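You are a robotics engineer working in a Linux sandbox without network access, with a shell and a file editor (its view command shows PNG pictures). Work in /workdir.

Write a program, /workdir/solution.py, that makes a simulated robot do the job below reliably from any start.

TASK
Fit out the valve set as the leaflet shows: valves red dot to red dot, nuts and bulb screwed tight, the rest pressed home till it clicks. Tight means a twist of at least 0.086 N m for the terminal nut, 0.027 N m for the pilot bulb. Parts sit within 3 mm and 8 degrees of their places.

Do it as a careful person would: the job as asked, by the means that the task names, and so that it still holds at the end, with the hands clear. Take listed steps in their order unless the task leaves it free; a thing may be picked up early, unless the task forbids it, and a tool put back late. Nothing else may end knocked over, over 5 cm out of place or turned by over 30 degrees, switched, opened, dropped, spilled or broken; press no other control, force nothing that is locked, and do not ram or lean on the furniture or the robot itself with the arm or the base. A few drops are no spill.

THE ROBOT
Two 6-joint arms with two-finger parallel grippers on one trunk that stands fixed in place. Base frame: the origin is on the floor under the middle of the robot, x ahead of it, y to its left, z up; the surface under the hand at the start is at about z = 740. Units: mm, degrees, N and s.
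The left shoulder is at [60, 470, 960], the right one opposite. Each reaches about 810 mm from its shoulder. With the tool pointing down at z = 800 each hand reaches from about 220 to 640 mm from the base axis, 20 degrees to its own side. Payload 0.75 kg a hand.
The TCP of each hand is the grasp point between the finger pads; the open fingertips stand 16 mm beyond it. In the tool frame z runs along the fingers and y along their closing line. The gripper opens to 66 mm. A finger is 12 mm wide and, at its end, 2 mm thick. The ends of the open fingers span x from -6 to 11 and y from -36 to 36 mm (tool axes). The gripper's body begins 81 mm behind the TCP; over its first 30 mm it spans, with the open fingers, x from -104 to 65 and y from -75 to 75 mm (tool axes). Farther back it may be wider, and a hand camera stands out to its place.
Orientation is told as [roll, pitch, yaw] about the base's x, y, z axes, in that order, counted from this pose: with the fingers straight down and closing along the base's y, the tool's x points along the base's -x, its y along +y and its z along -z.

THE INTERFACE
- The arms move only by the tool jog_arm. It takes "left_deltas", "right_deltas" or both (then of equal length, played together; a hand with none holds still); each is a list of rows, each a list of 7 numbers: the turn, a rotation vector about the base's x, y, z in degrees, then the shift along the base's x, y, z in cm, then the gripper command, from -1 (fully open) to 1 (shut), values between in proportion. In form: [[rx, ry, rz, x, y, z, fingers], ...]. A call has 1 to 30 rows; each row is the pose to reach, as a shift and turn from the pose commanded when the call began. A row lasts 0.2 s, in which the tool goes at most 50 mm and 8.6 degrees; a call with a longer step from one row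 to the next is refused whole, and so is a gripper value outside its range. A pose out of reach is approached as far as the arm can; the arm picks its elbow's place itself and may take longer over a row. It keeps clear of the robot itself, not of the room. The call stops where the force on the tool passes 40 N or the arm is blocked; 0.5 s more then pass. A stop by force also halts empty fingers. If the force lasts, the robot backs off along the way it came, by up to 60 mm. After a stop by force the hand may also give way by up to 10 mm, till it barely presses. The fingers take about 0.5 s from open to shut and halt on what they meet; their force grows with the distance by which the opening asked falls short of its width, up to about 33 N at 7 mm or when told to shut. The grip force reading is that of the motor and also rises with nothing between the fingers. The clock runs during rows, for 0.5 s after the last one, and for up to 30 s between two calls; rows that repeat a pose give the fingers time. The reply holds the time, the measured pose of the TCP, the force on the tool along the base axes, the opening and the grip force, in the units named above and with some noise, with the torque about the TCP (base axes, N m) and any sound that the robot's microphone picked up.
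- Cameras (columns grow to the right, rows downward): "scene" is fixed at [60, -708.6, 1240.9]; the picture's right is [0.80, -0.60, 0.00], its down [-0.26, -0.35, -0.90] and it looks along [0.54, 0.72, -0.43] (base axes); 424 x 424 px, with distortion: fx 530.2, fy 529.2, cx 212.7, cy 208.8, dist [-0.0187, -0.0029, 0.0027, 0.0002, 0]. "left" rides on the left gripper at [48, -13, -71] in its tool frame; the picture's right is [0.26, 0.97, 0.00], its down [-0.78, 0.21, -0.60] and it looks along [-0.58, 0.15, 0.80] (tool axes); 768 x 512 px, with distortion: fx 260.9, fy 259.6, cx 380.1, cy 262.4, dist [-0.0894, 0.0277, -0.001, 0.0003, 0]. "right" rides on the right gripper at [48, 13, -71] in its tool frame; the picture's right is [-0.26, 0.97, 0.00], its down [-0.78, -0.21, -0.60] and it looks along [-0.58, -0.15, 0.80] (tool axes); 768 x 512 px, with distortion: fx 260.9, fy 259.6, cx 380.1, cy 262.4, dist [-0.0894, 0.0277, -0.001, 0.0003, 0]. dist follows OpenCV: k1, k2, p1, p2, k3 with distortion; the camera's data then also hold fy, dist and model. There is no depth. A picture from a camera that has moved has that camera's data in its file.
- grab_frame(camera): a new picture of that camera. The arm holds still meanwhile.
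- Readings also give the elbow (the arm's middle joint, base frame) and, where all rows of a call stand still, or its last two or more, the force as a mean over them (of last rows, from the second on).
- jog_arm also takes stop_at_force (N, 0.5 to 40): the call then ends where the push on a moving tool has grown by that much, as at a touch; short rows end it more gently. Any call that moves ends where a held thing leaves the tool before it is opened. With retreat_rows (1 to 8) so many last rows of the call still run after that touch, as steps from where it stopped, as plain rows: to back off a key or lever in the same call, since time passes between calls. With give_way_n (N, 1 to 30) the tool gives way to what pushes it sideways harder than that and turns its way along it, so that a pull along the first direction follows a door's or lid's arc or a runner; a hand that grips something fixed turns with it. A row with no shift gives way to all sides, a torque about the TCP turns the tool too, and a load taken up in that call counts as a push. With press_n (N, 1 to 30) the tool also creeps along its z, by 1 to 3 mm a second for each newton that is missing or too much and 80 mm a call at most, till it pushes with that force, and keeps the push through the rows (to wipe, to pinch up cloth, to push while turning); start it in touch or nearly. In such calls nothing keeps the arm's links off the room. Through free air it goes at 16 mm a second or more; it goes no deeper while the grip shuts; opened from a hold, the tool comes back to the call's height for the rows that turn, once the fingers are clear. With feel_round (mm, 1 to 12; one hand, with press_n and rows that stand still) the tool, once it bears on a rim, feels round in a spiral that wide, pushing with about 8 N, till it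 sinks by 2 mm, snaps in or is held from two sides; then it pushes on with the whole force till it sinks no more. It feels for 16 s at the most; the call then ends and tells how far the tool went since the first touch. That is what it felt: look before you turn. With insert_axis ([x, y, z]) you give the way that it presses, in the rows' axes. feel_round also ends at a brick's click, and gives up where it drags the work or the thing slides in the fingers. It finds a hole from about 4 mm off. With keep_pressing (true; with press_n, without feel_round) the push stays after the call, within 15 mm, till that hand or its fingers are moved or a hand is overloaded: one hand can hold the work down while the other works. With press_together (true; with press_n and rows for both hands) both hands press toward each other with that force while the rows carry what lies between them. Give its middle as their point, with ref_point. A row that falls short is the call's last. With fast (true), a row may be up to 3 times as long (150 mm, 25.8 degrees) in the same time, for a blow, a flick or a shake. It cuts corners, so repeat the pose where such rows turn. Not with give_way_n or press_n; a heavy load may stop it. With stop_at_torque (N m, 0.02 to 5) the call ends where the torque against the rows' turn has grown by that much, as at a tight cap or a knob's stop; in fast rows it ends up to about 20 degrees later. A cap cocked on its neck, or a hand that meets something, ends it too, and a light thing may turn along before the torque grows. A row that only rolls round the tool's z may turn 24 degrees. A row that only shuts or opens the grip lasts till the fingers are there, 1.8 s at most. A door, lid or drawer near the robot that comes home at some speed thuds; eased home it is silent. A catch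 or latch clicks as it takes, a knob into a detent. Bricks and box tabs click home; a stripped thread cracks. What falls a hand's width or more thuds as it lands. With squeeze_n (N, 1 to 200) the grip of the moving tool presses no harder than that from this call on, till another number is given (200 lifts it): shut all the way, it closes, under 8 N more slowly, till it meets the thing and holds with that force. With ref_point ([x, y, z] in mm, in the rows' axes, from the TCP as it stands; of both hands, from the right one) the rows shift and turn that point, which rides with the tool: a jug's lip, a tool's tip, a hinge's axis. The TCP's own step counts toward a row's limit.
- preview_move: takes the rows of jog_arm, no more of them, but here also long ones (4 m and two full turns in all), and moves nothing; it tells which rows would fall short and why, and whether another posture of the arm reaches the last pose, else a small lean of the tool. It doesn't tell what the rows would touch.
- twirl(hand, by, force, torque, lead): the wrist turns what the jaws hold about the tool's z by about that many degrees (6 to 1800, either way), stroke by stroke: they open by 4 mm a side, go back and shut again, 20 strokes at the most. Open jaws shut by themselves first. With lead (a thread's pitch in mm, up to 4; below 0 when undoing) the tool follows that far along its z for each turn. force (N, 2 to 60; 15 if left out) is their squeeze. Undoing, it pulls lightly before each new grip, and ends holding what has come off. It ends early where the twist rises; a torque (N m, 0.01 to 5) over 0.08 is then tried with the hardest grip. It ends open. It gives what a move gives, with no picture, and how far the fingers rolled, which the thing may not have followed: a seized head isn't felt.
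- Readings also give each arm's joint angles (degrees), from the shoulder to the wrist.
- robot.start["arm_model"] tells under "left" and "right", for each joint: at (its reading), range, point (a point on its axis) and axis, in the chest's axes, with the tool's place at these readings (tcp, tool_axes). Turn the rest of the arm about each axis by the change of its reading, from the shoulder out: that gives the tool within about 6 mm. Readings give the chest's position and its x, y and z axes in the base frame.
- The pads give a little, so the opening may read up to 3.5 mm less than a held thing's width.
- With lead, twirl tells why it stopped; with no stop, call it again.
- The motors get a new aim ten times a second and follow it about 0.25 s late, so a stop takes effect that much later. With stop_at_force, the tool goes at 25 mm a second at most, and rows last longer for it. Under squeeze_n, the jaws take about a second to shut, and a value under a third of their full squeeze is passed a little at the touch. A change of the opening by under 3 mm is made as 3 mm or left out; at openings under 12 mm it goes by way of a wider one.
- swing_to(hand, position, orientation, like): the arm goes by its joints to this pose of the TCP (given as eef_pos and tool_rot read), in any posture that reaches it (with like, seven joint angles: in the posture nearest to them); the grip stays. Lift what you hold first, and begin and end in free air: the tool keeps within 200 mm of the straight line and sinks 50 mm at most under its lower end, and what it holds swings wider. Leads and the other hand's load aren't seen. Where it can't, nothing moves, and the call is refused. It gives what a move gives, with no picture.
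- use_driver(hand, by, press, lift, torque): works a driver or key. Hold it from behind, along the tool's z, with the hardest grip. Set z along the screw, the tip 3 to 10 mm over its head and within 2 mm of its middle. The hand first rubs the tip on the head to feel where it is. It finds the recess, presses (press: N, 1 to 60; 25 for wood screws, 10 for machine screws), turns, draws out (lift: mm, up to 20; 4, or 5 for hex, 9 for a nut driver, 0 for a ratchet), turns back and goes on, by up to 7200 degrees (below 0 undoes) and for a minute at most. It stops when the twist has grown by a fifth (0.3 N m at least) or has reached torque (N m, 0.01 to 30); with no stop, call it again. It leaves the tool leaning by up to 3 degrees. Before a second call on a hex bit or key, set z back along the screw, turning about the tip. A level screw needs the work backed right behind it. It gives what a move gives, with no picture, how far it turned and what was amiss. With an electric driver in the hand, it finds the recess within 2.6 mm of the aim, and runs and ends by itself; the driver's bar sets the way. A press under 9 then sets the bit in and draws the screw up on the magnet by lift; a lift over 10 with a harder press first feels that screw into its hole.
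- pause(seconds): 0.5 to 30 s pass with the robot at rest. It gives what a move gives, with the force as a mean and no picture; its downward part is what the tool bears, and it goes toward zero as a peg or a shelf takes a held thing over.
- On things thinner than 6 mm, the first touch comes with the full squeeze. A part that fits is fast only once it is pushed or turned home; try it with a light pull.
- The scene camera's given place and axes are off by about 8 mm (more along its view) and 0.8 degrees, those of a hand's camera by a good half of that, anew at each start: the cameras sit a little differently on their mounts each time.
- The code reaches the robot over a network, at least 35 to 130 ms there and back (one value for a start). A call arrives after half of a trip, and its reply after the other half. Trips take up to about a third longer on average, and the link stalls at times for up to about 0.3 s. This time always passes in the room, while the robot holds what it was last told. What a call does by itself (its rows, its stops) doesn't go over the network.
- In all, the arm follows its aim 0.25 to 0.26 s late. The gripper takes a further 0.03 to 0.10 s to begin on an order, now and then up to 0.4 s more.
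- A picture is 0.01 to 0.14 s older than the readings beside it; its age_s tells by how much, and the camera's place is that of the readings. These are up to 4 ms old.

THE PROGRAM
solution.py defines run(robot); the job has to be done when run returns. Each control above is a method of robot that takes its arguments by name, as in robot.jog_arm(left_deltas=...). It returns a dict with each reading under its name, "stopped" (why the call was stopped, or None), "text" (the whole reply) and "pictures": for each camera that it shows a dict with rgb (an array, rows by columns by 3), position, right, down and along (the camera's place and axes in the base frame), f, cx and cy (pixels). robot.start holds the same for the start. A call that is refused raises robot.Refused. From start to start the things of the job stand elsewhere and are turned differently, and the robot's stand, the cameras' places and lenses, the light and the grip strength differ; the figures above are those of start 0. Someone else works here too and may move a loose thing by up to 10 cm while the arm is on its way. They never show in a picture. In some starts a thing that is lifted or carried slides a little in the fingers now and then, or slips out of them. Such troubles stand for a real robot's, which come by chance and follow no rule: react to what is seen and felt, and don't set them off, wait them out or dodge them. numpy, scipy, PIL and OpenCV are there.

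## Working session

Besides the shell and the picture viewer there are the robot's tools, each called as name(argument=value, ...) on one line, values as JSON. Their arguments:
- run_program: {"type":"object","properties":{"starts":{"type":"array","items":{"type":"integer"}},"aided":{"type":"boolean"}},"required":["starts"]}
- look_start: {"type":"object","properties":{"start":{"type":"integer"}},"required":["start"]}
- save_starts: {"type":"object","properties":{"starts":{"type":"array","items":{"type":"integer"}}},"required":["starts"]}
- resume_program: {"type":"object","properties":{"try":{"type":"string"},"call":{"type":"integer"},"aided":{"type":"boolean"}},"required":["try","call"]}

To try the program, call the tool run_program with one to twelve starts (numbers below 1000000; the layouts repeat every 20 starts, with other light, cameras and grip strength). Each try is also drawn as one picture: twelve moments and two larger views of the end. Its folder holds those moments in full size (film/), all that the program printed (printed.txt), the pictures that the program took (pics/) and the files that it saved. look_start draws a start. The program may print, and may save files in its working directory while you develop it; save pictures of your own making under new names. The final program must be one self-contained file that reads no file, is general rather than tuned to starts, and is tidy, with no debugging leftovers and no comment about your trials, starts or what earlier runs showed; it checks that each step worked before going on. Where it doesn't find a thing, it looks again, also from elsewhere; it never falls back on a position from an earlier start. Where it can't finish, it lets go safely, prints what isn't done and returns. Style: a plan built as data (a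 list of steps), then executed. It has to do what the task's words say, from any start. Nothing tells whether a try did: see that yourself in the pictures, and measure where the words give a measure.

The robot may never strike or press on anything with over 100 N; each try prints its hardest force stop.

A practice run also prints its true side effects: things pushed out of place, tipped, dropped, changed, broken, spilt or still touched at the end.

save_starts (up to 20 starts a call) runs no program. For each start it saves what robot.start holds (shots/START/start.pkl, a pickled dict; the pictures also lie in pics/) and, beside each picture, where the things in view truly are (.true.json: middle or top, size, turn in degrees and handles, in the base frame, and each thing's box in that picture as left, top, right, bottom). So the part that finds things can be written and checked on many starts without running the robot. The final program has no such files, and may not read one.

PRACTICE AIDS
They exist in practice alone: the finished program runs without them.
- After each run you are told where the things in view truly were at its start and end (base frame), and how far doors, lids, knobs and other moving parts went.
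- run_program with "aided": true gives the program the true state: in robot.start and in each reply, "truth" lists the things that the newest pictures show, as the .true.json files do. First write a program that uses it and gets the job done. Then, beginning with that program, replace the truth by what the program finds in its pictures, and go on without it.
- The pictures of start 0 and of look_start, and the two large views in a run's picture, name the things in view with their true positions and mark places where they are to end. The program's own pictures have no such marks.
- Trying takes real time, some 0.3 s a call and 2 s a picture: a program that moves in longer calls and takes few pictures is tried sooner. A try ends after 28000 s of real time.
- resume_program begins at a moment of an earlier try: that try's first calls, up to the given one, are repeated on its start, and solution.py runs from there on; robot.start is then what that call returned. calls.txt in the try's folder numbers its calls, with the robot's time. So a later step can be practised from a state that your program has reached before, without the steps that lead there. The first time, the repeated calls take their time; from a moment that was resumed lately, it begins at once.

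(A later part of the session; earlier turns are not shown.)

View /workdir/runs/029_start722/film.png

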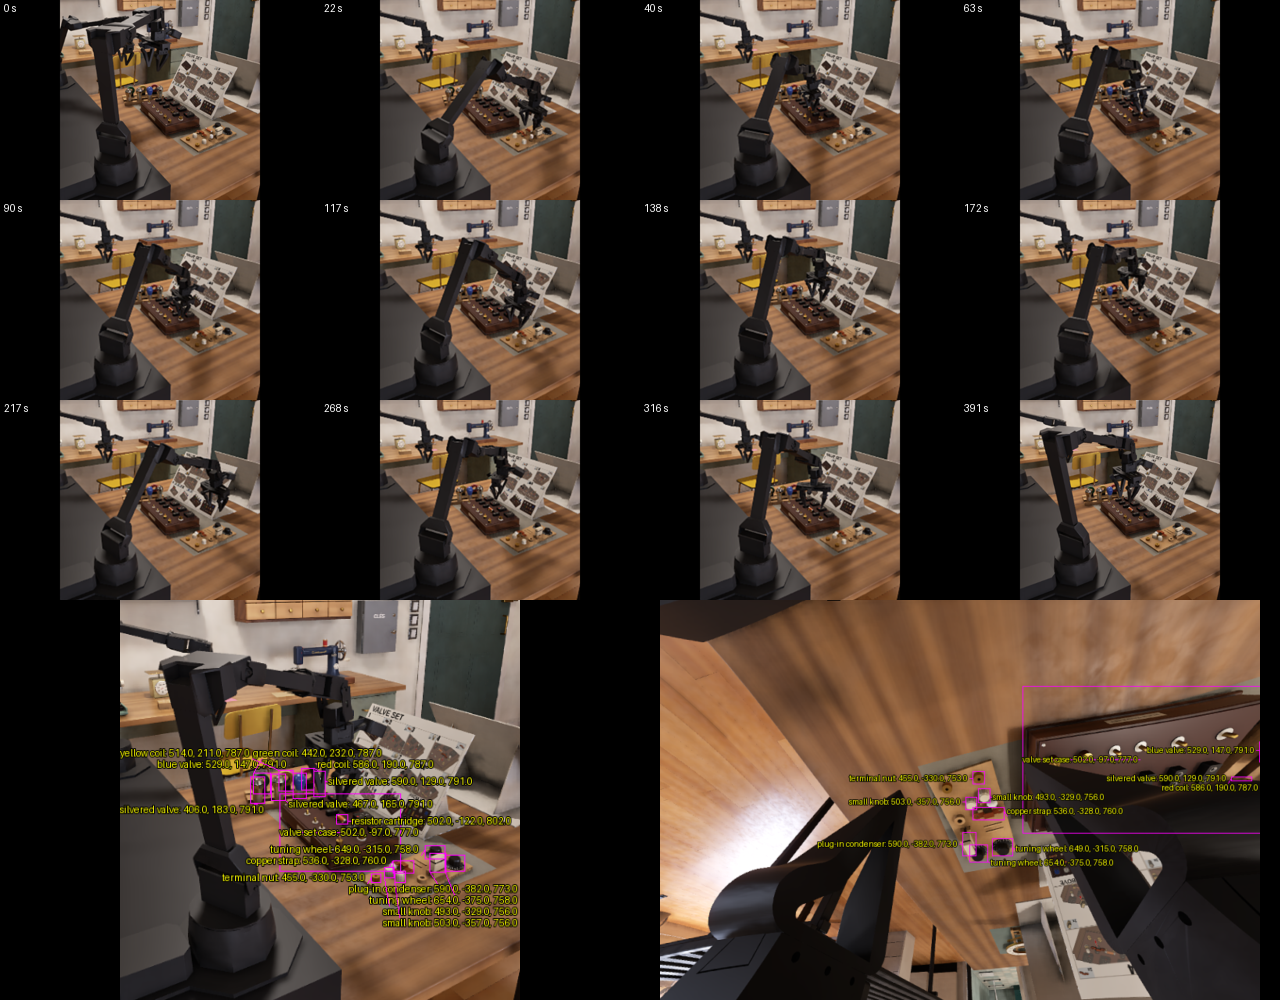

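run_program(starts=[707,722])

```text
start 707: the program ran to its end; ended at 278 s after 170 calls; force stops 0; side effects: none; picture: runs/030_start707/film.png
truly, at the start (base frame, mm): valve set case middle [562.0, 6.0, 777.0], turned -89.0 degrees; copper strap middle [523.0, -273.0, 760.0], turned -75.0 degrees; silvered valve middle [541.0, 248.0, 791.0], turned -66.0 degrees; silvered valve middle [658.0, 301.0, 791.0], turned -66.0 degrees; silvered valve middle [483.0, 222.0, 791.0], turned -66.0 degrees; blue valve middle [599.0, 275.0, 791.0], turned -66.0 degrees; red coil middle [615.0, 345.0, 787.0], turned -66.0 degrees; green coil middle [478.0, 284.0, 787.0], turned -66.0 degrees; yellow coil middle [546.0, 314.0, 787.0], turned -66.0 degrees; plug-in condenser middle [586.0, -316.0, 773.0], turned -75.0 degrees; resistor cartridge middle [571.0, -260.0, 754.0], turned -75.0 degrees; tuning wheel middle [632.0, -239.0, 758.0], turned -75.0 degrees; tuning wheel middle [647.0, -297.0, 758.0], turned -75.0 degrees; small knob middle [483.0, -279.0, 756.0], turned -75.0 degrees; small knob middle [499.0, -337.0, 756.0], turned -75.0 degrees; terminal nut middle [444.0, -290.0, 753.0], turned -75.0 degrees
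truly, at the end (base frame, mm): valve set case middle [562.0, 6.0, 777.0], turned -89.0 degrees; copper strap middle [522.0, -273.0, 760.0], turned -75.0 degrees; silvered valve middle [541.0, 248.0, 791.0], turned -66.0 degrees; silvered valve middle [658.0, 301.0, 791.0], turned -66.0 degrees; silvered valve middle [483.0, 222.0, 791.0], turned -66.0 degrees; blue valve middle [599.0, 275.0, 791.0], turned -66.0 degrees; red coil middle [615.0, 345.0, 787.0], turned -66.0 degrees; green coil middle [478.0, 284.0, 787.0], turned -66.0 degrees; yellow coil middle [546.0, 314.0, 787.0], turned -66.0 degrees; plug-in condenser middle [586.0, -316.0, 773.0], turned -75.0 degrees; resistor cartridge middle [565.0, -21.0, 802.0], turned -89.0 degrees; tuning wheel middle [631.0, -239.0, 758.0], turned -75.0 degrees; tuning wheel middle [647.0, -297.0, 758.0], turned -75.0 degrees; small knob middle [483.0, -279.0, 756.0], turned -75.0 degrees; small knob middle [498.0, -337.0, 756.0], turned -75.0 degrees; terminal nut middle [443.0, -290.0, 753.0], turned -75.0 degrees
cpu 13 calls 170

start 722: the program ran to its end; ended at 208 s after 135 calls; force stops 0; side effects: none; picture: runs/030_start722/film.png
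truly, at the start (base frame, mm): valve set case middle [502.0, -97.0, 777.0], turned -95.0 degrees; copper strap middle [537.0, -328.0, 760.0], turned -86.0 degrees; silvered valve middle [467.0, 165.0, 791.0], turned -106.0 degrees; silvered valve middle [590.0, 129.0, 791.0], turned -106.0 degrees; silvered valve middle [406.0, 183.0, 791.0], turned -106.0 degrees; blue valve middle [529.0, 147.0, 791.0], turned -106.0 degrees; red coil middle [586.0, 190.0, 787.0], turned -106.0 degrees; green coil middle [442.0, 232.0, 787.0], turned -106.0 degrees; yellow coil middle [514.0, 211.0, 787.0], turned -106.0 degrees; plug-in condenser middle [591.0, -381.0, 773.0], turned -86.0 degrees; resistor cartridge middle [586.0, -324.0, 754.0], turned -86.0 degrees; tuning wheel middle [650.0, -315.0, 758.0], turned -86.0 degrees; tuning wheel middle [655.0, -375.0, 758.0], turned -86.0 degrees; small knob middle [497.0, -327.0, 756.0], turned -86.0 degrees; small knob middle [501.0, -386.0, 756.0], turned -86.0 degrees; terminal nut middle [456.0, -330.0, 753.0], turned -86.0 degrees
truly, at the end (base frame, mm): valve set case middle [502.0, -97.0, 777.0], turned -95.0 degrees; copper strap middle [536.0, -328.0, 760.0], turned -86.0 degrees; silvered valve middle [467.0, 165.0, 791.0], turned -106.0 degrees; silvered valve middle [590.0, 129.0, 791.0], turned -106.0 degrees; silvered valve middle [406.0, 183.0, 791.0], turned -106.0 degrees; blue valve middle [529.0, 147.0, 791.0], turned -106.0 degrees; red coil middle [586.0, 190.0, 787.0], turned -106.0 degrees; green coil middle [442.0, 232.0, 787.0], turned -106.0 degrees; yellow coil middle [514.0, 211.0, 787.0], turned -106.0 degrees; plug-in condenser middle [591.0, -382.0, 773.0], turned -86.0 degrees; resistor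 cartridge middle [502.0, -121.0, 802.0], turned -95.0 degrees; tuning wheel middle [650.0, -315.0, 758.0], turned -86.0 degrees; tuning wheel middle [654.0, -375.0, 758.0], turned -86.0 degrees; small knob middle [496.0, -327.0, 756.0], turned -86.0 degrees; small knob middle [501.0, -387.0, 756.0], turned -86.0 degrees; terminal nut middle [455.0, -330.0, 753.0], turned -86.0 degrees
cpu 9 calls 135
```

```bash
cd /workdir && grep -v 'swing\|jog_a' runs/030_start707/log.txt | cut -c1-200 | head -90
```

```text
2 grab ['stopped', 'text', 'taken', 'pictures'] taken
  [2] find rack sup 0.60 n 492 [0.6]
  [4] find board sup 0.63 n 654 [0.63]
  [6] find case sup 0.62 n 533 [0.62]
  [9] track case sup 0.66 n 930 [ 8.58 -0.82 -1.12  0.43 -0.42  0.36]
  [9] track board sup 0.57 n 491 [-2.76 -1.4   1.43  0.4   0.04  1.07]
  [9] creep
  [9] creep
  [11] track board sup 0.61 n 800 [2.25 3.78 0.31 0.13 0.   0.07]
  [11] track case sup 0.54 n 61 [-0.88  0.23  2.36  0.01  0.21 -0.31]
  [14] track case sup 0.61 n 821 [ 4.38 11.74  1.43  0.31  0.22 -2.16]
  [14] track rack sup 0.55 n 453 [ 0.24  1.76  0.66  0.09  0.05 -0.01]
  [16] track rack sup 0.59 n 709 [-1.5  -1.81 -1.46 -0.19  0.15 -0.04]
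  [16] track case sup 0.57 n 488 [-0.41  0.3  -1.24 -0.14 -0.08  0.02]
  [19] track case sup 0.68 n 932 [ 0.74  0.31 -0.33  0.06 -0.    0.  ]
  [19] track board sup 0.57 n 120 [-0.27  0.08  0.35  0.16 -0.29 -0.16]
  [21] track board sup 0.60 n 823 [ 0.15 -0.38  0.31 -0.02 -0.07 -0.06]
  [21] track case sup 0.57 n 54 [-0.43 -0.07  0.05 -0.47  0.19  0.  ]
  [24] track case sup 0.61 n 1014 [ 0.29  0.54  0.48 -0.01 -0.06  0.06]
  [24] track rack sup 0.53 n 740 [-0.2   0.17 -0.28  0.01 -0.28 -0.04]
  [26] track rack sup 0.57 n 740 [-0.77 -1.56 -1.03 -0.29  0.23 -0.14]
  [26] track case sup 0.70 n 446 [-0.18  0.03 -0.93 -0.13 -0.06  0.05]
  [29] track case sup 0.68 n 974 [ 0.5  -0.14  0.02  0.    0.08  0.08]
  [29] track board sup 0.00 n 0 [0. 0. 0. 0. 0. 0.]
  [31] track board sup 0.62 n 815 [ 0.05 -1.   -0.21 -0.08 -0.17  0.01]
  [31] track case sup 0.61 n 105 [ 0.63 -0.66  0.43 -0.03  0.07  0.1 ]
  [34] track case sup 0.68 n 1100 [-0.29 -0.09  0.08 -0.07  0.07  0.03]
  [34] track rack sup 0.56 n 525 [-0.09 -0.03 -0.26 -0.01 -0.16 -0.05]
  [36] track rack sup 0.60 n 697 [ 0.14 -1.02 -0.92 -0.24  0.14  0.02]
  [36] track case sup 0.71 n 256 [ 0.61  0.63 -0.56 -0.06 -0.5   0.11]
  [36] creep
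  [36] ===== resistor
  [36] STATE [239.75   0.61 -48.3 ] tilt [0. 0.] yaw 13.95
  [36] grasp right 7.43 48.00 0
  [40] track board sup 0.60 n 633 [0.2  2.33 0.62 0.33 0.14 0.  ]
  [40] creep
  [40] part resistor sup 0.46 n 113 score 13.84 [ 0.24  0.39 -0.03 -0.   -0.06  0.67]
  [40] part resistor sup 0.46 n 113 score 13.96 [ 0.25  0.39 -0.06  0.   -0.12  0.68]
  [41] glide err [ 0.69 -0.32 -0.21] rot [ 0.11  0.07 -0.23] q [22.96 53.09 57.49 -1.27 69.87  6.  ] e [-0.37  0.7  -0.05  0.22  0.26  0.3 ]
  [42] track board sup 0.59 n 618 [ 0.27 -0.45  0.42 -0.02  0.09  0.01]
  [42] part resistor sup 0.52 n 113 score 16.92 [ 0.09  0.93  0.36 -0.01  0.09 -1.05]
  [43] glide err [ 0.03  0.02 -0.54] rot [ 0.1  -0.28  0.2 ] q [23.   54.3  58.29 -1.28 67.56  6.66] e [-0.27  0.34  0.74  0.07 -0.49 -0.42]
  [44] closed 40.80
  [45] glide err [-1.53 -0.34 -2.16] rot [-0.25  0.02 -0.01] q [23.11 51.82 58.03 -1.53 70.57  7.02] e [-0.15  2.08  1.52 -0.17 -0.46 -0.03]
  [46] track board sup 0.61 n 588 [-0.08  0.1  -0.08  0.04  0.09  0.03]
  [46] part resistor sup 0.58 n 99 score 8.19 [-2.71  1.09  0.09 -0.72 -0.36  0.42]
  [46] held 2 depth -2.20 change [-1.63  2.36  2.82 -0.08  0.72 -0.55]
  [47] glide err [-0.97  0.8   0.87] rot [0.14 0.08 0.08] q [23.15 46.87 53.52 -1.38 80.03  6.99] e [-0.11  1.99  1.08  0.12 -0.02 -0.22]
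  [49] glide err [-1.47 -2.31 -2.76] rot [ 0.01  0.5  -0.36] q [ 52.85  55.06  54.93 -52.52  47.96  78.66] e [0.21 0.42 0.95 0.33 0.1  0.13]
  [50] track case sup 0.69 n 750 [ 1.28 -2.15 -1.53  0.02 -0.15 -0.28]
  [50] part resistor sup 0.53 n 98 score 18.15 [-0.09  0.04 -0.01 -0.03  0.08  0.32]
  [50] held 0 depth -2.17 change [-0.01  0.08  0.03 -0.29  0.04 -0.15]
  [51] glide err [-1.71 -0.4  -1.04] rot [ 0.11  0.27 -0.14] q [ 53.21  57.03  54.91 -54.22  47.43  81.33] e [-0.2   0.43  1.36  0.24  0.07  0.06]
  [52] track case sup 0.64 n 500 [-0.09  0.08  0.42  0.04  0.04 -0.05]
  [52] part resistor sup 0.54 n 97 score 17.81 [-0.07 -0.19  0.13 -0.01  0.19  0.41]
  [52] held 0 depth -2.20 change [ 0.01  0.04 -0.18 -0.43  0.01 -0.13]
  [53] glide err [-0.66 -0.78 -1.16] rot [-0.08  0.24 -0.12] q [ 53.22  57.9   53.88 -54.28  48.06  81.3 ] e [-0.22  0.6   1.05  0.29  0.04  0.01]
  [53] FOOT 11.50 [-0.72 -0.82 10.29] probe [0. 0.] drift [0. 0. 0.]
  [54] glide err [-0.44  1.15 -0.94] rot [0.42 0.21 0.05] q [ 53.22  58.5   53.34 -54.29  47.57  81.61] e [-0.23  0.68  0.86  0.4  -0.19 -0.14]
  [54] FOOT 8.00 [-0.07  1.78  7.05] probe [0. 0.] drift [-0.43 -0.49  0.  ]
  [55] glide err [ 1.18 -0.05  1.09] rot [ 0.12 -0.21  0.06] q [ 53.07  58.54  53.8  -55.23  47.29  82.21] e [-0.09  0.6   0.23 -0.13 -0.13 -0.11]
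  [55] FOOT 4.50 [ 1.71 -0.57  5.63] probe [0. 0.] drift [-0.47  0.57  0.  ]
  [56] glide err [1.3  0.03 4.5 ] rot [-0.04 -0.41  0.14] q [ 53.11  58.6   53.81 -55.55  47.3   82.3 ] e [-0.24  0.27  0.33 -0.32  0.01 -0.39]
  [56] FOOT 1.00 [ 1.88 -0.53  5.57] probe [0. 0.] drift [-0.47  0.57  0.  ]
  [56] push 10 5.57 [ 1.84 -0.53] steer [0. 0.] [-2.8 -2.9  4.5]
  [57] push 14 3.34 [ 1.91 -0.85] steer [-0.57  0.  ] [ 3.2  0.6 10.1]
  [58] push 18 3.15 [ 2.12 -0.87] steer [-1.17  0.08] [-1.5 -5.4 17.2]
  [59] push 22 2.85 [ 2.12 -1.  ] steer [-1.88  0.16] [ 2.2 -1.3 17.6]
  [60] push 26 -0.81 [ 1.88 -1.73] steer [-2.59  0.31] [ 5.6  0.  19.1]
  [60] pushed [ 1.88 -1.73 -0.81]
  [64] glide err [-0.74 -0.35 -0.77] rot [-0.03  0.25 -0.11] q [ 53.09  56.38  53.33 -52.99  49.38  78.45] e [0.02 2.36 0.81 0.19 0.08 0.13]
  [65] track case sup 0.71 n 668 [ 0.   -0.22  0.22  0.07  0.01 -0.04]
  [65] part resistor sup 0.66 n 103 score 25.14 [ 0.86 -0.11  0.16  0.02  0.05  0.68]
  [65] SEATED [ 0.86 -0.11  0.16  0.02  0.05  0.68]
  [65] ===== pilot bulb
  [65] STATE [211.86 -30.5  -46.8 ] tilt [0. 0.] yaw 14.10
  [65] grasp right 2.50 24.00 90
  [67] glide err [-0.42 -0.84 -0.71] rot [-0.02  0.03 -0.09] q [ 53.1   54.72  53.32 -52.13  50.49  76.92] e [ 0.03  2.25  1.27 -0.22 -0.13  0.5 ]
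  [69] glide err [ 0.33 -0.24  1.8 ] rot [ 0.05 -0.23  0.16] q [ 11.43  27.52 100.98  22.42  34.19 -53.07] e [-0.29  0.16  0.29  0.05  0.13 -0.1 ]
  [70] track board sup 0.55 n 606 [ 0.15 -0.84  1.    0.02 -0.15 -0.05]
  [70] part pilot bulb sup 0.81 n 33 score 16.07 [-0.02 -0.5  -0.22  0.03  0.04 -0.  ]
  [71] glide err [0.47 0.45 0.67] rot [ 0.04 -0.21  0.04] q [ 11.6   30.45 101.73  24.63  30.8  -55.56] e [-0.23  0.32  0.26  0.03 -0.04  0.09]
  [72] track board sup 0.55 n 491 [ 0.07 -0.01 -0.04  0.05 -0.12  0.06]
  [72] part pilot bulb sup 0.80 n 42 score 20.28 [ 0.12 -0.04 -0.02 -0.02  0.05  0.  ]
  [73] glide err [0.16 1.01 0.75] rot [ 0.03 -0.21  0.54] q [ 11.59  32.53 101.88  26.59  28.98 -58.29] e [ 0.12  0.33  0.21  0.22  0.16 -0.53]
  [74] glide err [-0.24 -0.01 -0.58] rot [0.06 0.08 0.11] q [ 11.5   32.66 101.9   26.5   29.01 -57.85] e [ 0.12  0.47  0.23  0.29  0.19 -0.53]
  [75] closed 15.00
  [76] glide err [ 0.37 -0.52  1.81] rot [-0.07 -0.35 -0.19] q [ 11.4   28.93 101.65  23.43  32.21 -54.29] e [ 0.02  1.53  1.12 -0.08 -0.37  0.  ]
  [77] track board sup 0.53 n 459 [ 0.05 -0.41  0.14 -0.02 -0.11 -0.07]
  [77] part pilot bulb sup 0.60 n 43 score 0.10 [-2.26 -0.09  0.47  6.13  3.49 -0.11]
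```

```bash
cd /workdir && sed -n '/===== pilot/,$p' runs/030_start722/log.txt | grep -v 'glide err\|track case' | cut -c1-190 | head -130; sed -n 60,110p runs/029_start722/calls.txt | awk '{printf "%s %s %s | ", $1,$2,$4} END{print ""}'
```

```text
  [61] ===== pilot bulb
  [61] STATE [161.59  63.63 -47.43] tilt [0. 0.] yaw 9.75
  [61] grasp right 0.16 -0.00 90
62 jog_a r1 t66.7 [507.2, -122.4, 856.5] F [0.2, -0.1, -2.3] T [0.02, 0.0, -0.06] w 25.9 0.1   
63 swing r t68.2 [547.0, -387.8, 823.4] F [6.7, 2.0, -1.1] T [-0.01, 0.04, -0.05] w 25.9 0.1   
  [64] track board sup 0.56 n 705 [ 0.27  0.21  0.14  0.09 -0.12  0.01]
  [64] part pilot bulb sup 0.78 n 29 score 13.05 [-0.05  0.02 -0.05  0.02 -0.01 -0.  ]
65 jog_a r4 t69.9 [546.1, -386.4, 796.8] F [1.2, -0.5, 2.2] T [0.0, 0.06, 0.04] w 25.9 0.1   
  [66] track board sup 0.55 n 714 [-0.21 -0.07 -0.05  0.07 -0.   -0.01]
  [66] part pilot bulb sup 0.64 n 33 score 11.52 [-0.07 -0.04  0.    0.   -0.   -0.  ]
67 jog_a r4 t71.5 [546.6, -386.1, 780.3] F [1.4, 0.0, 0.8] T [0.0, 0.07, 0.03] w 25.9 0.1   
68 jog_a r3 t72.7 [546.1, -385.8, 780.5] F [7.3, 1.5, -2.5] T [-0.03, 0.06, -0.04] w 25.9 0.1   
69 jog_a r1 t74.7 [545.8, -385.6, 780.8] F [4.9, 0.6, 0.0] T [-0.06, 0.0, 0.02] w 14.9 9.6 {'squeeze_n': 12}  
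  [69] closed 14.90
70 jog_a r4 t76.1 [545.5, -386.2, 808.1] F [-0.4, -0.7, -2.7] T [0.03, -0.04, 0.05] w 14.9 10.1   
  [71] track board sup 0.56 n 612 [ 0.51 -0.53 -0.07  0.03 -0.04 -0.02]
  [71] part pilot bulb sup 0.51 n 34 score 3.50 [-5.45  1.02 -9.73 -1.74  2.8   0.04]
  [71] held 1 depth 2.20 change [-3.45 -1.33  7.8  -1.74 -2.8  -0.03]
72 jog_a r4 t77.7 [545.0, -386.5, 842.5] F [-0.9, 0.4, -2.7] T [-0.01, -0.03, -0.03] w 14.9 10.3   
73 swing r t79.0 [490.2, -216.9, 867.6] F [-0.5, -0.4, -3.1] T [0.06, 0.03, -0.1] w 14.9 10.1   
  [74] part pilot bulb sup 0.65 n 39 score 13.08 [ 3.37 -1.19  8.71  1.21  0.27  0.16]
  [74] held 0 depth -2.20 change [ 1.79  0.98 -4.72  1.22 -0.28 -0.09]
75 jog_a r4 t80.7 [493.6, -217.4, 850.0] F [-6.1, -3.6, 0.6] T [-0.03, 0.03, -0.03] w 14.9 10.0   
  [76] part pilot bulb sup 0.71 n 38 score 18.81 [ 1.32  0.19  1.62  1.23 -2.   -0.01]
  [76] held 0 depth -2.20 change [ 0.64  0.26 -1.61  1.24  2.    0.06]
77 jog_a r3 t82.2 [495.6, -216.7, 846.2] F [1.2, 1.1, 2.5] T [-0.06, 0.04, -0.03] w 14.9 9.8   
  [77] FOOT 15.30 [ 1.42  0.26 16.29] probe [0. 0.] drift [0. 0. 0.]
78 jog_a r3 t83.4 [494.7, -216.9, 842.2] F [0.9, -0.4, 1.8] T [-0.05, 0.04, -0.03] w 14.9 9.8   
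  [78] FOOT 11.80 [ 0.51  0.04 12.28] probe [0. 0.] drift [0.85 0.16 0.  ]
79 jog_a r3 t84.6 [494.6, -217.0, 839.1] F [1.0, 0.4, 1.4] T [-0.08, 0.05, 0.01] w 14.9 9.5   
  [79] FOOT 8.30 [ 0.42 -0.08  9.19] probe [0. 0.] drift [1.16 0.19 0.  ]
80 jog_a r3 t85.8 [494.1, -216.6, 835.8] F [0.3, 1.1, 2.5] T [-0.05, -0.02, -0.04] w 14.9 9.8   
  [80] FOOT 4.80 [-0.09  0.44  5.9 ] probe [0. 0.] drift [1.16 0.19 0.  ]
81 jog_a r3 t86.9 [494.4, -216.3, 832.5] F [1.6, 1.6, 2.5] T [-0.02, 0.01, -0.03] w 14.9 9.8   
  [81] FOOT 1.30 [0.25 0.77 2.6 ] probe [0. 0.] drift [1.16 0.19 0.  ]
82 jog_a r3 t88.1 [494.4, -216.1, 831.9] F [0.9, 0.9, 6.5] T [-0.04, 0.03, -0.04] w 14.9 9.9   
  [82] FOOT -1.50 [0.27 1.02 2.  ] probe [0. 0.] drift [1.16 0.19 0.  ]
  [82] STATE [-1.04  0.19  2.  ] tilt [ 0.33 -0.22] yaw 0.04
83 jog_a r16 t91.9 [497.9, -221.1, 831.1] F [3.8, 2.9, -2.2] T [-0.08, -0.06, 0.0] w 14.9 10.1   
  [83] STATE [0.09 0.84 1.44] tilt [ 0.15 -0.1 ] yaw -90.20
84 jog_a r2 t92.9 [497.9, -221.1, 831.1] F [-0.6, -0.1, -3.7] T [-0.05, -0.04, 0.0] w 14.9 9.3   
85 jog_a r1 t93.7 [497.9, -221.4, 831.2] F [-1.4, -0.7, -0.1] T [0.06, -0.04, 0.05] w 25.9 0.0   
86 jog_a r16 t97.5 [495.1, -217.1, 829.1] F [6.6, 4.9, -2.1] T [-0.05, 0.0, -0.05] w 25.9 0.1   
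87 jog_a r14 t100.9 [497.8, -220.3, 825.6] F [0.8, 0.4, 0.1] T [-0.02, -0.01, 0.01] w 25.9 0.1   
  [87] stroke 0 twist 0.01 tz 0.01 w 25.90
88 jog_a r16 t104.7 [495.3, -216.8, 828.5] F [6.6, 3.6, -1.3] T [-0.02, 0.05, -0.03] w 25.9 0.0   
89 jog_a r14 t108.1 [497.0, -220.1, 825.7] F [0.4, 1.4, 0.5] T [-0.02, 0.06, 0.02] w 25.9 0.0   
  [89] stroke 0 twist 0.02 tz 0.02 w 25.90
90 jog_a r16 t111.9 [495.6, -217.0, 829.3] F [5.9, 3.0, -0.9] T [-0.04, 0.01, -0.08] w 25.9 0.1   
91 jog_a r14 t115.3 [496.3, -220.8, 825.2] F [-0.7, 0.7, 1.3] T [0.02, -0.06, 0.03] w 25.9 0.1   
  [91] stroke 0 twist 0.03 tz 0.03 w 25.90
92 jog_a r16 t119.1 [495.2, -217.0, 828.7] F [6.4, 4.5, -1.6] T [-0.01, 0.04, -0.08] w 25.9 0.1   
  [93] part pilot bulb sup 0.61 n 36 score 14.50 [-0.17 -0.03  1.56 -0.2  -0.27  0.  ]
  [93] SEATED [-0.17 -0.03  3.   -0.2  -0.27  0.  ]
  [93] HEIGHT 0 3.00 idle 0.02
94 jog_a r1 t121.0 [494.1, -216.5, 829.1] F [3.5, 2.4, 0.2] T [0.03, -0.02, -0.04] w 14.9 10.0 {'squeeze_n': 12}  
95 jog_a r14 t124.3 [497.6, -220.7, 828.4] F [0.0, 0.3, 7.6] T [0.03, 0.07, 0.06] w 14.9 9.7   
  [95] stroke 12 twist 0.06 tz 0.06 w 14.90
96 jog_a r1 t126.6 [497.5, -220.1, 828.4] F [1.6, 1.6, -0.5] T [-0.05, 0.02, 0.01] w 25.9 0.1   
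97 jog_a r16 t130.4 [495.3, -216.7, 828.5] F [6.3, 3.1, -2.5] T [-0.06, -0.02, -0.07] w 25.9 0.0   
98 jog_a r1 t132.0 [494.1, -216.2, 828.5] F [3.4, 1.6, -0.2] T [0.03, -0.02, -0.04] w 14.9 9.5 {'squeeze_n': 12}  
99 jog_a r14 t135.3 [498.0, -220.6, 827.8] F [3.4, 2.4, 6.2] T [-0.06, 0.16, 0.03] w 14.9 9.2   
  [99] stroke 12 twist 0.04 tz 0.03 w 14.90
100 jog_a r1 t137.2 [497.8, -220.1, 827.8] F [-1.2, -1.2, 0.5] T [-0.06, 0.01, 0.0] w 25.9 0.1   
101 jog_a r16 t141.0 [495.5, -216.7, 828.4] F [6.7, 3.3, -1.3] T [-0.02, 0.04, -0.07] w 25.9 0.0   
  [102] part pilot bulb sup 0.66 n 34 score 15.32 [-0.12  0.03 -0.64  0.01  0.11 -0.  ]
  [102] SEATED [-0.12  0.03  2.35  0.01  0.11 -0.  ]
  [102] HEIGHT 2 2.35 idle 0.02
103 jog_a r1 t143.1 [494.1, -216.6, 828.1] F [4.9, 1.6, 0.3] T [0.0, 0.02, -0.07] w 14.9 9.9 {'squeeze_n': 12}  
104 jog_a r14 t146.4 [497.4, -220.6, 827.4] F [1.8, 2.2, 5.5] T [0.02, -0.01, 0.02] w 14.9 9.4   
  [104] stroke 12 twist 0.03 tz 0.02 w 14.90
105 jog_a r1 t148.3 [497.2, -220.1, 827.4] F [0.5, 0.1, 0.6] T [-0.04, 0.01, -0.05] w 25.9 0.1   
106 jog_a r16 t152.1 [494.9, -217.3, 828.0] F [5.2, 4.2, -1.2] T [-0.06, -0.02, -0.01] w 25.9 0.2   
107 jog_a r1 t153.6 [494.0, -216.9, 828.3] F [4.4, 2.0, 0.0] T [0.02, 0.0, -0.1] w 14.9 10.1 {'squeeze_n': 12}  
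108 jog_a r14 t157.0 [497.2, -220.6, 827.5] F [5.7, 3.7, 1.2] T [-0.17, 0.04, 0.1] w 14.9 10.2   
  [108] stroke 12 twist 0.11 tz 0.10 w 14.90
109 jog_a r1 t157.8 [496.8, -221.2, 827.6] F [0.2, 2.2, -1.6] T [0.1, -0.03, 0.03] w 25.9 0.0   
110 jog_a r16 t161.6 [495.6, -216.5, 829.2] F [6.2, 3.1, -1.0] T [-0.05, 0.01, -0.02] w 25.9 0.0   
  [111] part pilot bulb sup 0.61 n 35 score 13.95 [-0.26 -0.14 -1.3  -0.29 -0.44 -0.  ]
  [111] SEATED [-0.26 -0.14  1.06 -0.29 -0.44 -0.  ]
  [111] HEIGHT 4 1.06 idle 0.02
112 jog_a r1 t163.4 [494.0, -216.1, 828.9] F [3.5, 2.2, 1.2] T [-0.04, 0.01, -0.05] w 14.9 9.9 {'squeeze_n': 12}  
113 jog_a r14 t166.8 [497.7, -220.7, 828.2] F [4.2, 2.9, 6.2] T [-0.12, 0.15, 0.06] w 14.9 10.0   
  [113] stroke 12 twist 0.07 tz 0.06 w 14.90
114 jog_a r1 t168.7 [497.4, -220.2, 828.2] F [-1.6, -0.8, 0.1] T [-0.04, 0.02, -0.07] w 25.9 0.1   
115 jog_a r16 t172.4 [496.1, -217.0, 828.7] F [6.5, 3.5, -2.0] T [-0.02, 0.07, -0.07] w 25.9 0.2   
  [116] part pilot bulb sup 0.63 n 34 score 14.25 [-0.28 -0.18 -0.62 -0.52 -0.44 -0.  ]
  [116] SEATED [-0.28 -0.18  0.43 -0.52 -0.44 -0.  ]
  [116] HEIGHT 5 0.43 idle 0.02
117 jog_a r1 t174.1 [494.0, -215.9, 828.8] F [4.5, 3.3, -0.3] T [-0.04, -0.05, -0.06] w 14.6 16.4 {'squeeze_n': 16}  
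118 jog_a r14 t177.5 [498.1, -220.7, 828.1] F [4.4, 2.6, 4.5] T [-0.16, 0.09, 0.06] w 14.6 16.3   
  [118] stroke 16 twist 0.07 tz 0.06 w 14.60
119 jog_a r1 t178.5 [497.4, -220.8, 826.3] F [3.6, 3.0, 0.4] T [-0.06, 0.03, 0.04] w 25.7 0.0   
120 jog_a r16 t182.3 [495.5, -217.0, 828.8] F [6.5, 4.4, -1.4] T [-0.04, 0.0, -0.05] w 25.7 0.1   
  [121] part pilot bulb sup 0.59 n 35 score 13.10 [-0.32 -0.05 -0.67 -0.2  -0.69  0.  ]
  [121] SEATED [-0.32 -0.05 -0.23 -0.2  -0.69  0.  ]
  [121] HEIGHT 6 -0.23 idle 0.02
122 jog_a r1 t184.1 [494.3, -216.4, 828.8] F [3.4, 1.2, -0.1] T [0.01, -0.05, -0.03] w 14.6 16.1 {'squeeze_n': 16}  
123 jog_a r14 t187.5 [498.1, -220.5, 828.0] F [4.9, 2.7, 3.1] T [-0.09, 0.09, 0.17] w 14.6 15.6   
  [123] stroke 16 twist 0.18 tz 0.17 w 14.60
124 jog_a r1 t188.7 [498.1, -220.6, 828.0] F [1.3, 0.9, 1.3] T [-0.03, 0.05, 0.03] w 25.7 0.1   
125 jog_a r16 t192.5 [495.0, -217.6, 828.7] F [3.5, 1.6, -1.2] T [0.05, -0.04, -0.08] w 25.7 0.1   
  [126] part pilot bulb sup 0.57 n 34 score 12.45 [-0.26  0.06 -0.15  0.1  -0.41  0.  ]
  [126] SEATED [-0.26  0.06 -0.39  0.1  -0.41  0.  ]
  [126] HEIGHT 7 -0.39 idle 0.02
127 jog_a r1 t194.0 [494.0, -217.2, 829.0] F [3.6, 2.1, -0.4] T [0.04, -0.09, -0.05] w 14.4 15.2 {'squeeze_n': 16}  
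128 jog_a r14 t197.4 [499.0, -220.8, 827.9] F [5.5, 2.4, 5.2] T [-0.01, 0.12, 0.16] w 14.6 15.5   
  [128] stroke 16 twist 0.17 tz 0.16 w 14.60
129 jog_a r1 t198.4 [498.0, -221.1, 827.6] F [1.4, 0.7, 1.3] T [0.02, -0.05, 0.07] w 25.7 0.1   
130 jog_a r16 t202.2 [495.0, -217.2, 828.9] F [6.5, 3.9, -1.8] T [-0.04, 0.04, -0.04] w 25.7 0.0   
  [130] tight 7 [0.   0.05 0.16 0.15]
131 jog_a r4 t203.6 [495.2, -217.0, 860.5] F [1.8, 0.9, -2.9] T [0.01, -0.01, 0.04] w 25.7 0.0   
  [132] part pilot bulb sup 0.44 n 31 score 7.33 [-0.33 -0.05 -0.3   0.22 -0.07 -0.  ]
  [132] SEATED [-0.33 -0.05 -0.69  0.22 -0.07 -0.  ]
133 jog_a r2 t204.9 [495.7, -217.2, 860.8] F [-0.4, 0.8, -1.0] T [0.08, 0.01, 0.07] w 25.7 0.0   
134 jog_a r4 t206.3 [494.9, -217.4, 895.3] F [0.4, 0.2, -2.6] T [0.03, -0.03, -0.04] w 25.7 0.0   
135 swing r t208.1 [333.4, -335.0, 992.1] F [3.6, 2.4, 0.3] T [0.02, -0.04, 0.05] w 25.7 0.1   
60 61.7 grab_frame | 61 63.0 jog_arm | 62 64.2 jog_arm | 63 65.4 jog_arm | 64 66.5 jog_arm | 65 67.7 jog_arm | 66 68.9 jog_arm | 67 72.7 jog_arm | 68 73.7 jog_arm | 69 74.7 jog_arm | 70 79.1 jog_arm | 71 82.6 jog_arm | 72 86.4 jog_arm | 73 89.8 jog_arm | 74 93.6 jog_arm | 75 97.0 jog_arm | 76 100.8 jog_arm | 77 100.8 grab_frame | 78 102.5 jog_arm | 79 103.5 jog_arm | 80 104.5 jog_arm | 81 105.8 jog_arm | 82 107.8 swing_to | 83 109.0 jog_arm | 84 109.0 grab_frame | 85 112.4 swing_to | 86 113.1 jog_arm | 87 113.2 grab_frame | 88 116.6 jog_arm | 89 118.0 jog_arm | 90 118.9 swing_to | 91 119.7 jog_arm | 92 119.8 grab_frame | 93 122.5 swing_to | 94 123.2 jog_arm | 95 123.3 grab_frame | 96 126.1 jog_arm | 97 127.1 swing_to | 98 127.2 grab_frame | 99 128.5 jog_arm | 100 128.6 grab_frame | 101 130.1 jog_arm | 102 132.1 jog_arm | 103 133.0 jog_arm | 104 134.0 jog_arm | 105 135.4 jog_arm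 | 106 136.7 swing_to | 107 137.8 jog_arm | 108 137.9 grab_frame | 109 141.1 swing_to | 110 141.9 jog_arm | 
```

```bash
cd /workdir && cat > solution.py <<'E'
def run(robot):
    print(robot.start.get('text','')[:1500])
    for c in ('right','scene'):
        r=robot.grab_frame(camera=c)
    r=robot.pause(seconds=0.5)
    T=r.get('truth') or []
    T=T['things'] if isinstance(T,dict) else T
    for t in T: print(t['name'],t['centre'],t.get('tilt'))
E
ls runs/030_start707 runs/030_start707/pics | head -40
```

```text
runs/030_start707:
calls.txt
film
film.png
log.txt
ov
pics
printed.txt
snaps.pkl
solution.py
step_pilot bulb.pkl
step_resistor.pkl

runs/030_start707/pics:
000_left.json
000_left.png
000_right.json
000_right.png
000_scene.json
000_scene.png
002_left.json
002_left.png
004_right.json
004_right.png
007_right.json
007_right.png
010_right.json
010_right.png
013_right.json
013_right.png
016_left.json
016_left.png
019_left.json
019_left.png
022_right.json
022_right.png
025_right.json
025_right.png
028_left.json
028_left.png
```

resume_program(try="029_start722", call=78, aided=true)

```text
start 722: the program ran to its end; ended at 104 s after 3 calls; force stops 0; side effects: none; picture: runs/031_start722/film.png
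truly, at the start (base frame, mm): valve set case middle [502.0, -97.0, 777.0], turned -95.0 degrees; copper strap middle [537.0, -328.0, 760.0], turned -86.0 degrees; silvered valve middle [467.0, 165.0, 791.0], turned -106.0 degrees; silvered valve middle [590.0, 129.0, 791.0], turned -106.0 degrees; silvered valve middle [406.0, 183.0, 791.0], turned -106.0 degrees; blue valve middle [529.0, 147.0, 791.0], turned -106.0 degrees; red coil middle [586.0, 190.0, 787.0], turned -106.0 degrees; green coil middle [442.0, 232.0, 787.0], turned -106.0 degrees; yellow coil middle [514.0, 211.0, 787.0], turned -106.0 degrees; plug-in condenser middle [591.0, -381.0, 773.0], turned -86.0 degrees; resistor cartridge middle [586.0, -324.0, 754.0], turned -86.0 degrees; tuning wheel middle [650.0, -315.0, 758.0], turned -86.0 degrees; tuning wheel middle [655.0, -375.0, 758.0], turned -86.0 degrees; small knob middle [497.0, -327.0, 756.0], turned -86.0 degrees; small knob middle [501.0, -386.0, 756.0], turned -86.0 degrees; terminal nut middle [456.0, -330.0, 753.0], turned -86.0 degrees
truly, at the end (base frame, mm): valve set case middle [502.0, -97.0, 777.0], turned -95.0 degrees; copper strap middle [536.0, -328.0, 760.0], turned -86.0 degrees; silvered valve middle [467.0, 165.0, 791.0], turned -106.0 degrees; silvered valve middle [590.0, 129.0, 791.0], turned -106.0 degrees; silvered valve middle [406.0, 183.0, 791.0], turned -106.0 degrees; blue valve middle [529.0, 147.0, 791.0], turned -106.0 degrees; red coil middle [586.0, 190.0, 787.0], turned -106.0 degrees; green coil middle [442.0, 232.0, 787.0], turned -106.0 degrees; yellow coil middle [514.0, 211.0, 787.0], turned -106.0 degrees; plug-in condenser middle [590.0, -382.0, 773.0], turned -86.0 degrees; resistor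 cartridge middle [502.0, -122.0, 802.0], turned -95.0 degrees; tuning wheel middle [649.0, -315.0, 758.0], turned -86.0 degrees; tuning wheel middle [654.0, -375.0, 758.0], turned -86.0 degrees; small knob middle [493.0, -329.0, 756.0], turned -88.0 degrees; small knob middle [500.0, -387.0, 756.0], turned -86.0 degrees; terminal nut middle [455.0, -330.0, 753.0], turned -86.0 degrees
time: 102.5
left_eef_pos: [335.1, 323.6, 991.5]
left_tool_rot: [-2.1, -2.3, 2.2]
left_ft_force: [-0.2, 0.2, -0.5]
left_mean force: [0.36, -0.32, -0.16]
left_wrist_torque: [0.03, -0.01, 0.02]
left_grip_width: 66.0
left_grasp_force: 0.0
left_joint angles: [27.6, -9.3, 0.0, 113.7, 0.7, 72.5, 29.5]
left_elbow: [68.9, 465.0, 1265.9]
right_eef_pos: [493.4, -218.2, 828.6]
right_tool_rot: [-1.1, 2.3, 84.0]
right_ft_force: [0.7, -0.2, -1.0]
right_mean force: [2.8, 1.15, -2.01]
right_wrist_torque: [0.02, -0.06, 0.06]
right_grip_width: 0.0
right_grasp_force: 8.2
right_joint angles: [31.2, 38.3, 0.0, 77.4, -2.8, 64.8, -51.7]
right_elbow: [258.8, -350.0, 1158.0]
right joints allow a turn about the tool's z of: [220.0, -120.0]
chest position: [-0.1, -0.1, 959.8]
chest axes: [[1.0, 0.0, 0.0], [0.0, 1.0, 0.0], [0.0, 0.0, 1.0]]
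valve set case [502.0, -97.0, 777.0] 0
copper strap [536.0, -328.0, 760.0] 0
silvered valve [467.0, 165.0, 791.0] 0
silvered valve [590.0, 129.0, 791.0] 0
silvered valve [406.0, 183.0, 791.0] 0
blue valve [529.0, 147.0, 791.0] 0
red coil [586.0, 190.0, 787.0] 0
green coil [442.0, 232.0, 787.0] 0
yellow coil [514.0, 211.0, 787.0] 0
plug-in condenser [590.0, -382.0, 773.0] 0
resistor cartridge [502.0, -122.0, 802.0] 9
tuning wheel [649.0, -315.0, 758.0] 0
tuning wheel [654.0, -375.0, 758.0] 0
small knob [493.0, -329.0, 756.0] 0
small knob [500.0, -387.0, 756.0] 0
terminal nut [455.0, -330.0, 753.0] 0
```

```bash
cd /workdir; ls runs/031_start722 runs/031_start722/pics runs/031_start722/film
```

```text
runs/031_start722:
calls.txt
film
film.png
pics
printed.txt
solution.py

runs/031_start722/film:
00_0s.png
01_11s.png
02_16s.png
03_29s.png
04_40s.png
05_51s.png
06_57s.png
07_69s.png
08_83s.png
09_97s.png
10_103s.png
11_104s.png

runs/031_start722/pics:
097_right.json
097_right.png
098_scene.json
098_scene.png
```

View /workdir/runs/031_start722/film.png

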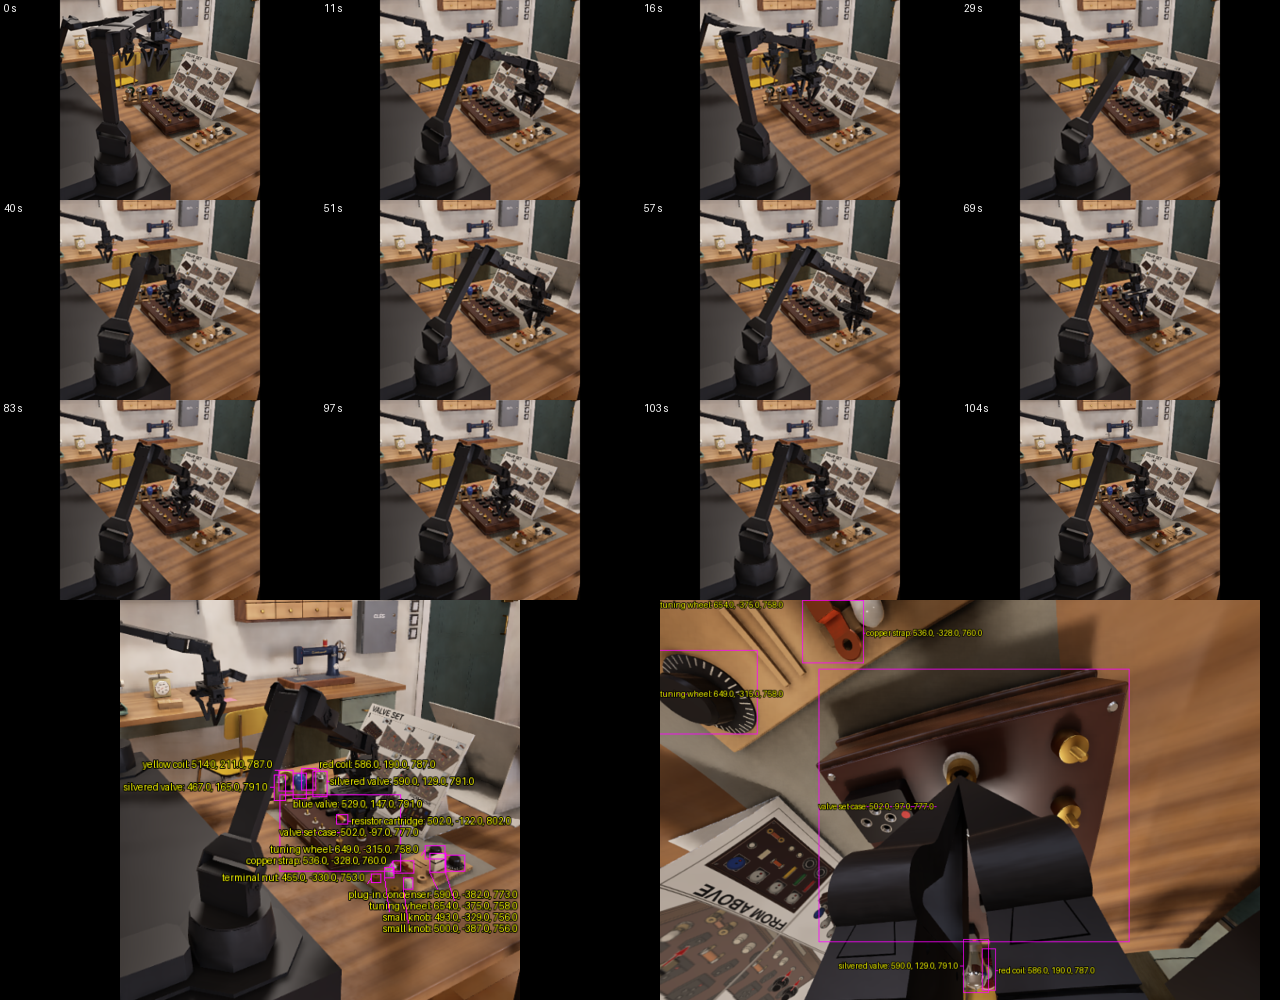

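resume_program(try="029_start722", call=66)

```text
start 722: the program ran to its end; ended at 70 s after 3 calls; force stops 0; side effects: vs bulb is still touched; picture: runs/032_start722/film.png
truly, at the start (base frame, mm): valve set case middle [502.0, -97.0, 777.0], turned -95.0 degrees; copper strap middle [537.0, -328.0, 760.0], turned -86.0 degrees; silvered valve middle [467.0, 165.0, 791.0], turned -106.0 degrees; silvered valve middle [590.0, 129.0, 791.0], turned -106.0 degrees; silvered valve middle [406.0, 183.0, 791.0], turned -106.0 degrees; blue valve middle [529.0, 147.0, 791.0], turned -106.0 degrees; red coil middle [586.0, 190.0, 787.0], turned -106.0 degrees; green coil middle [442.0, 232.0, 787.0], turned -106.0 degrees; yellow coil middle [514.0, 211.0, 787.0], turned -106.0 degrees; plug-in condenser middle [591.0, -381.0, 773.0], turned -86.0 degrees; resistor cartridge middle [586.0, -324.0, 754.0], turned -86.0 degrees; tuning wheel middle [650.0, -315.0, 758.0], turned -86.0 degrees; tuning wheel middle [655.0, -375.0, 758.0], turned -86.0 degrees; small knob middle [497.0, -327.0, 756.0], turned -86.0 degrees; small knob middle [501.0, -386.0, 756.0], turned -86.0 degrees; terminal nut middle [456.0, -330.0, 753.0], turned -86.0 degrees
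truly, at the end (base frame, mm): valve set case middle [502.0, -97.0, 777.0], turned -95.0 degrees; copper strap middle [536.0, -328.0, 760.0], turned -86.0 degrees; silvered valve middle [467.0, 165.0, 791.0], turned -106.0 degrees; silvered valve middle [590.0, 129.0, 791.0], turned -106.0 degrees; silvered valve middle [406.0, 183.0, 791.0], turned -106.0 degrees; blue valve middle [529.0, 147.0, 791.0], turned -106.0 degrees; red coil middle [586.0, 190.0, 787.0], turned -106.0 degrees; green coil middle [442.0, 232.0, 787.0], turned -106.0 degrees; yellow coil middle [514.0, 211.0, 787.0], turned -106.0 degrees; plug-in condenser middle [590.0, -382.0, 773.0], turned -86.0 degrees; resistor cartridge middle [502.0, -122.0, 802.0], turned -95.0 degrees; tuning wheel middle [649.0, -315.0, 758.0], turned -86.0 degrees; tuning wheel middle [654.0, -375.0, 758.0], turned -86.0 degrees; small knob middle [495.0, -327.0, 756.0], turned -86.0 degrees; small knob middle [500.0, -387.0, 756.0], turned -86.0 degrees; terminal nut middle [455.0, -330.0, 753.0], turned -86.0 degrees
time: 68.9
left_eef_pos: [335.1, 323.4, 990.9]
left_tool_rot: [-2.0, -2.3, 2.2]
left_ft_force: [0.2, -0.1, -0.6]
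left_mean force: [0.77, -0.64, -0.3]
left_wrist_torque: [0.02, -0.01, 0.03]
left_grip_width: 66.0
left_grasp_force: 0.0
left_joint angles: [27.7, -9.2, 0.0, 113.7, 0.7, 72.5, 29.6]
left_elbow: [69.9, 465.0, 1265.9]
right_eef_pos: [494.0, -214.0, 840.1]
right_tool_rot: [-3.7, 18.6, 82.5]
right_ft_force: [0.3, -0.3, 2.5]
right_mean force: [0.75, -0.1, 1.41]
right_wrist_torque: [-0.03, 0.04, 0.04]
right_grip_width: 14.9
right_grasp_force: 9.8
right_joint angles: [36.7, 44.8, 0.0, 65.0, -16.1, 81.1, -42.3]
right_elbow: [262.8, -318.0, 1131.0]
right joints allow a turn about the tool's z of: [210.0, -130.0]
chest position: [-0.1, -0.1, 959.8]
chest axes: [[1.0, 0.0, 0.0], [0.0, 1.0, 0.0], [0.0, 0.0, 1.0]]
```

resume_program(try="029_start722", call=59)

```text
start 722: the program ran to its end; ended at 63 s after 3 calls; force stops 0; side effects: vs bulb is still touched; picture: runs/033_start722/film.png
truly, at the start (base frame, mm): valve set case middle [502.0, -97.0, 777.0], turned -95.0 degrees; copper strap middle [537.0, -328.0, 760.0], turned -86.0 degrees; silvered valve middle [467.0, 165.0, 791.0], turned -106.0 degrees; silvered valve middle [590.0, 129.0, 791.0], turned -106.0 degrees; silvered valve middle [406.0, 183.0, 791.0], turned -106.0 degrees; blue valve middle [529.0, 147.0, 791.0], turned -106.0 degrees; red coil middle [586.0, 190.0, 787.0], turned -106.0 degrees; green coil middle [442.0, 232.0, 787.0], turned -106.0 degrees; yellow coil middle [514.0, 211.0, 787.0], turned -106.0 degrees; plug-in condenser middle [591.0, -381.0, 773.0], turned -86.0 degrees; resistor cartridge middle [586.0, -324.0, 754.0], turned -86.0 degrees; tuning wheel middle [650.0, -315.0, 758.0], turned -86.0 degrees; tuning wheel middle [655.0, -375.0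, 758.0], turned -86.0 degrees; small knob middle [497.0, -327.0, 756.0], turned -86.0 degrees; small knob middle [501.0, -386.0, 756.0], turned -86.0 degrees; terminal nut middle [456.0, -330.0, 753.0], turned -86.0 degrees
truly, at the end (base frame, mm): valve set case middle [502.0, -97.0, 777.0], turned -95.0 degrees; copper strap middle [536.0, -328.0, 760.0], turned -86.0 degrees; silvered valve middle [467.0, 165.0, 791.0], turned -106.0 degrees; silvered valve middle [590.0, 129.0, 791.0], turned -106.0 degrees; silvered valve middle [406.0, 183.0, 791.0], turned -106.0 degrees; blue valve middle [529.0, 147.0, 791.0], turned -106.0 degrees; red coil middle [586.0, 190.0, 787.0], turned -106.0 degrees; green coil middle [442.0, 232.0, 787.0], turned -106.0 degrees; yellow coil middle [514.0, 211.0, 787.0], turned -106.0 degrees; plug-in condenser middle [590.0, -382.0, 773.0], turned -86.0 degrees; resistor cartridge middle [502.0, -122.0, 802.0], turned -95.0 degrees; tuning wheel middle [649.0, -315.0, 758.0], turned -86.0 degrees; tuning wheel middle [654.0, -375.0, 758.0], turned -86.0 degrees; small knob middle [495.0, -327.0, 756.0], turned -86.0 degrees; small knob middle [500.0, -387.0, 756.0], turned -86.0 degrees; terminal nut middle [455.0, -330.0, 753.0], turned -86.0 degrees
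time: 61.6
left_eef_pos: [335.1, 323.3, 990.8]
left_tool_rot: [-2.0, -2.2, 2.2]
left_ft_force: [0.3, -0.3, -0.6]
left_mean force: [0.91, -0.76, -0.33]
left_wrist_torque: [0.02, -0.01, 0.03]
left_grip_width: 66.0
left_grasp_force: 0.0
left_joint angles: [27.7, -9.2, 0.0, 113.7, 0.7, 72.5, 29.6]
left_elbow: [69.9, 465.0, 1265.9]
right_eef_pos: [492.4, -215.7, 859.2]
right_tool_rot: [-2.5, 16.6, 83.0]
right_ft_force: [-6.9, -5.5, 0.9]
right_mean force: [-6.21, -5.14, -0.25]
right_wrist_torque: [0.07, -0.02, 0.05]
right_grip_width: 14.9
right_grasp_force: 9.8
right_joint angles: [35.9, 42.4, 0.0, 65.3, -14.0, 82.3, -44.4]
right_elbow: [258.8, -326.0, 1142.0]
right joints allow a turn about the tool's z of: [220.0, -130.0]
chest position: [-0.1, -0.1, 959.8]
chest axes: [[1.0, 0.0, 0.0], [0.0, 1.0, 0.0], [0.0, 0.0, 1.0]]
```

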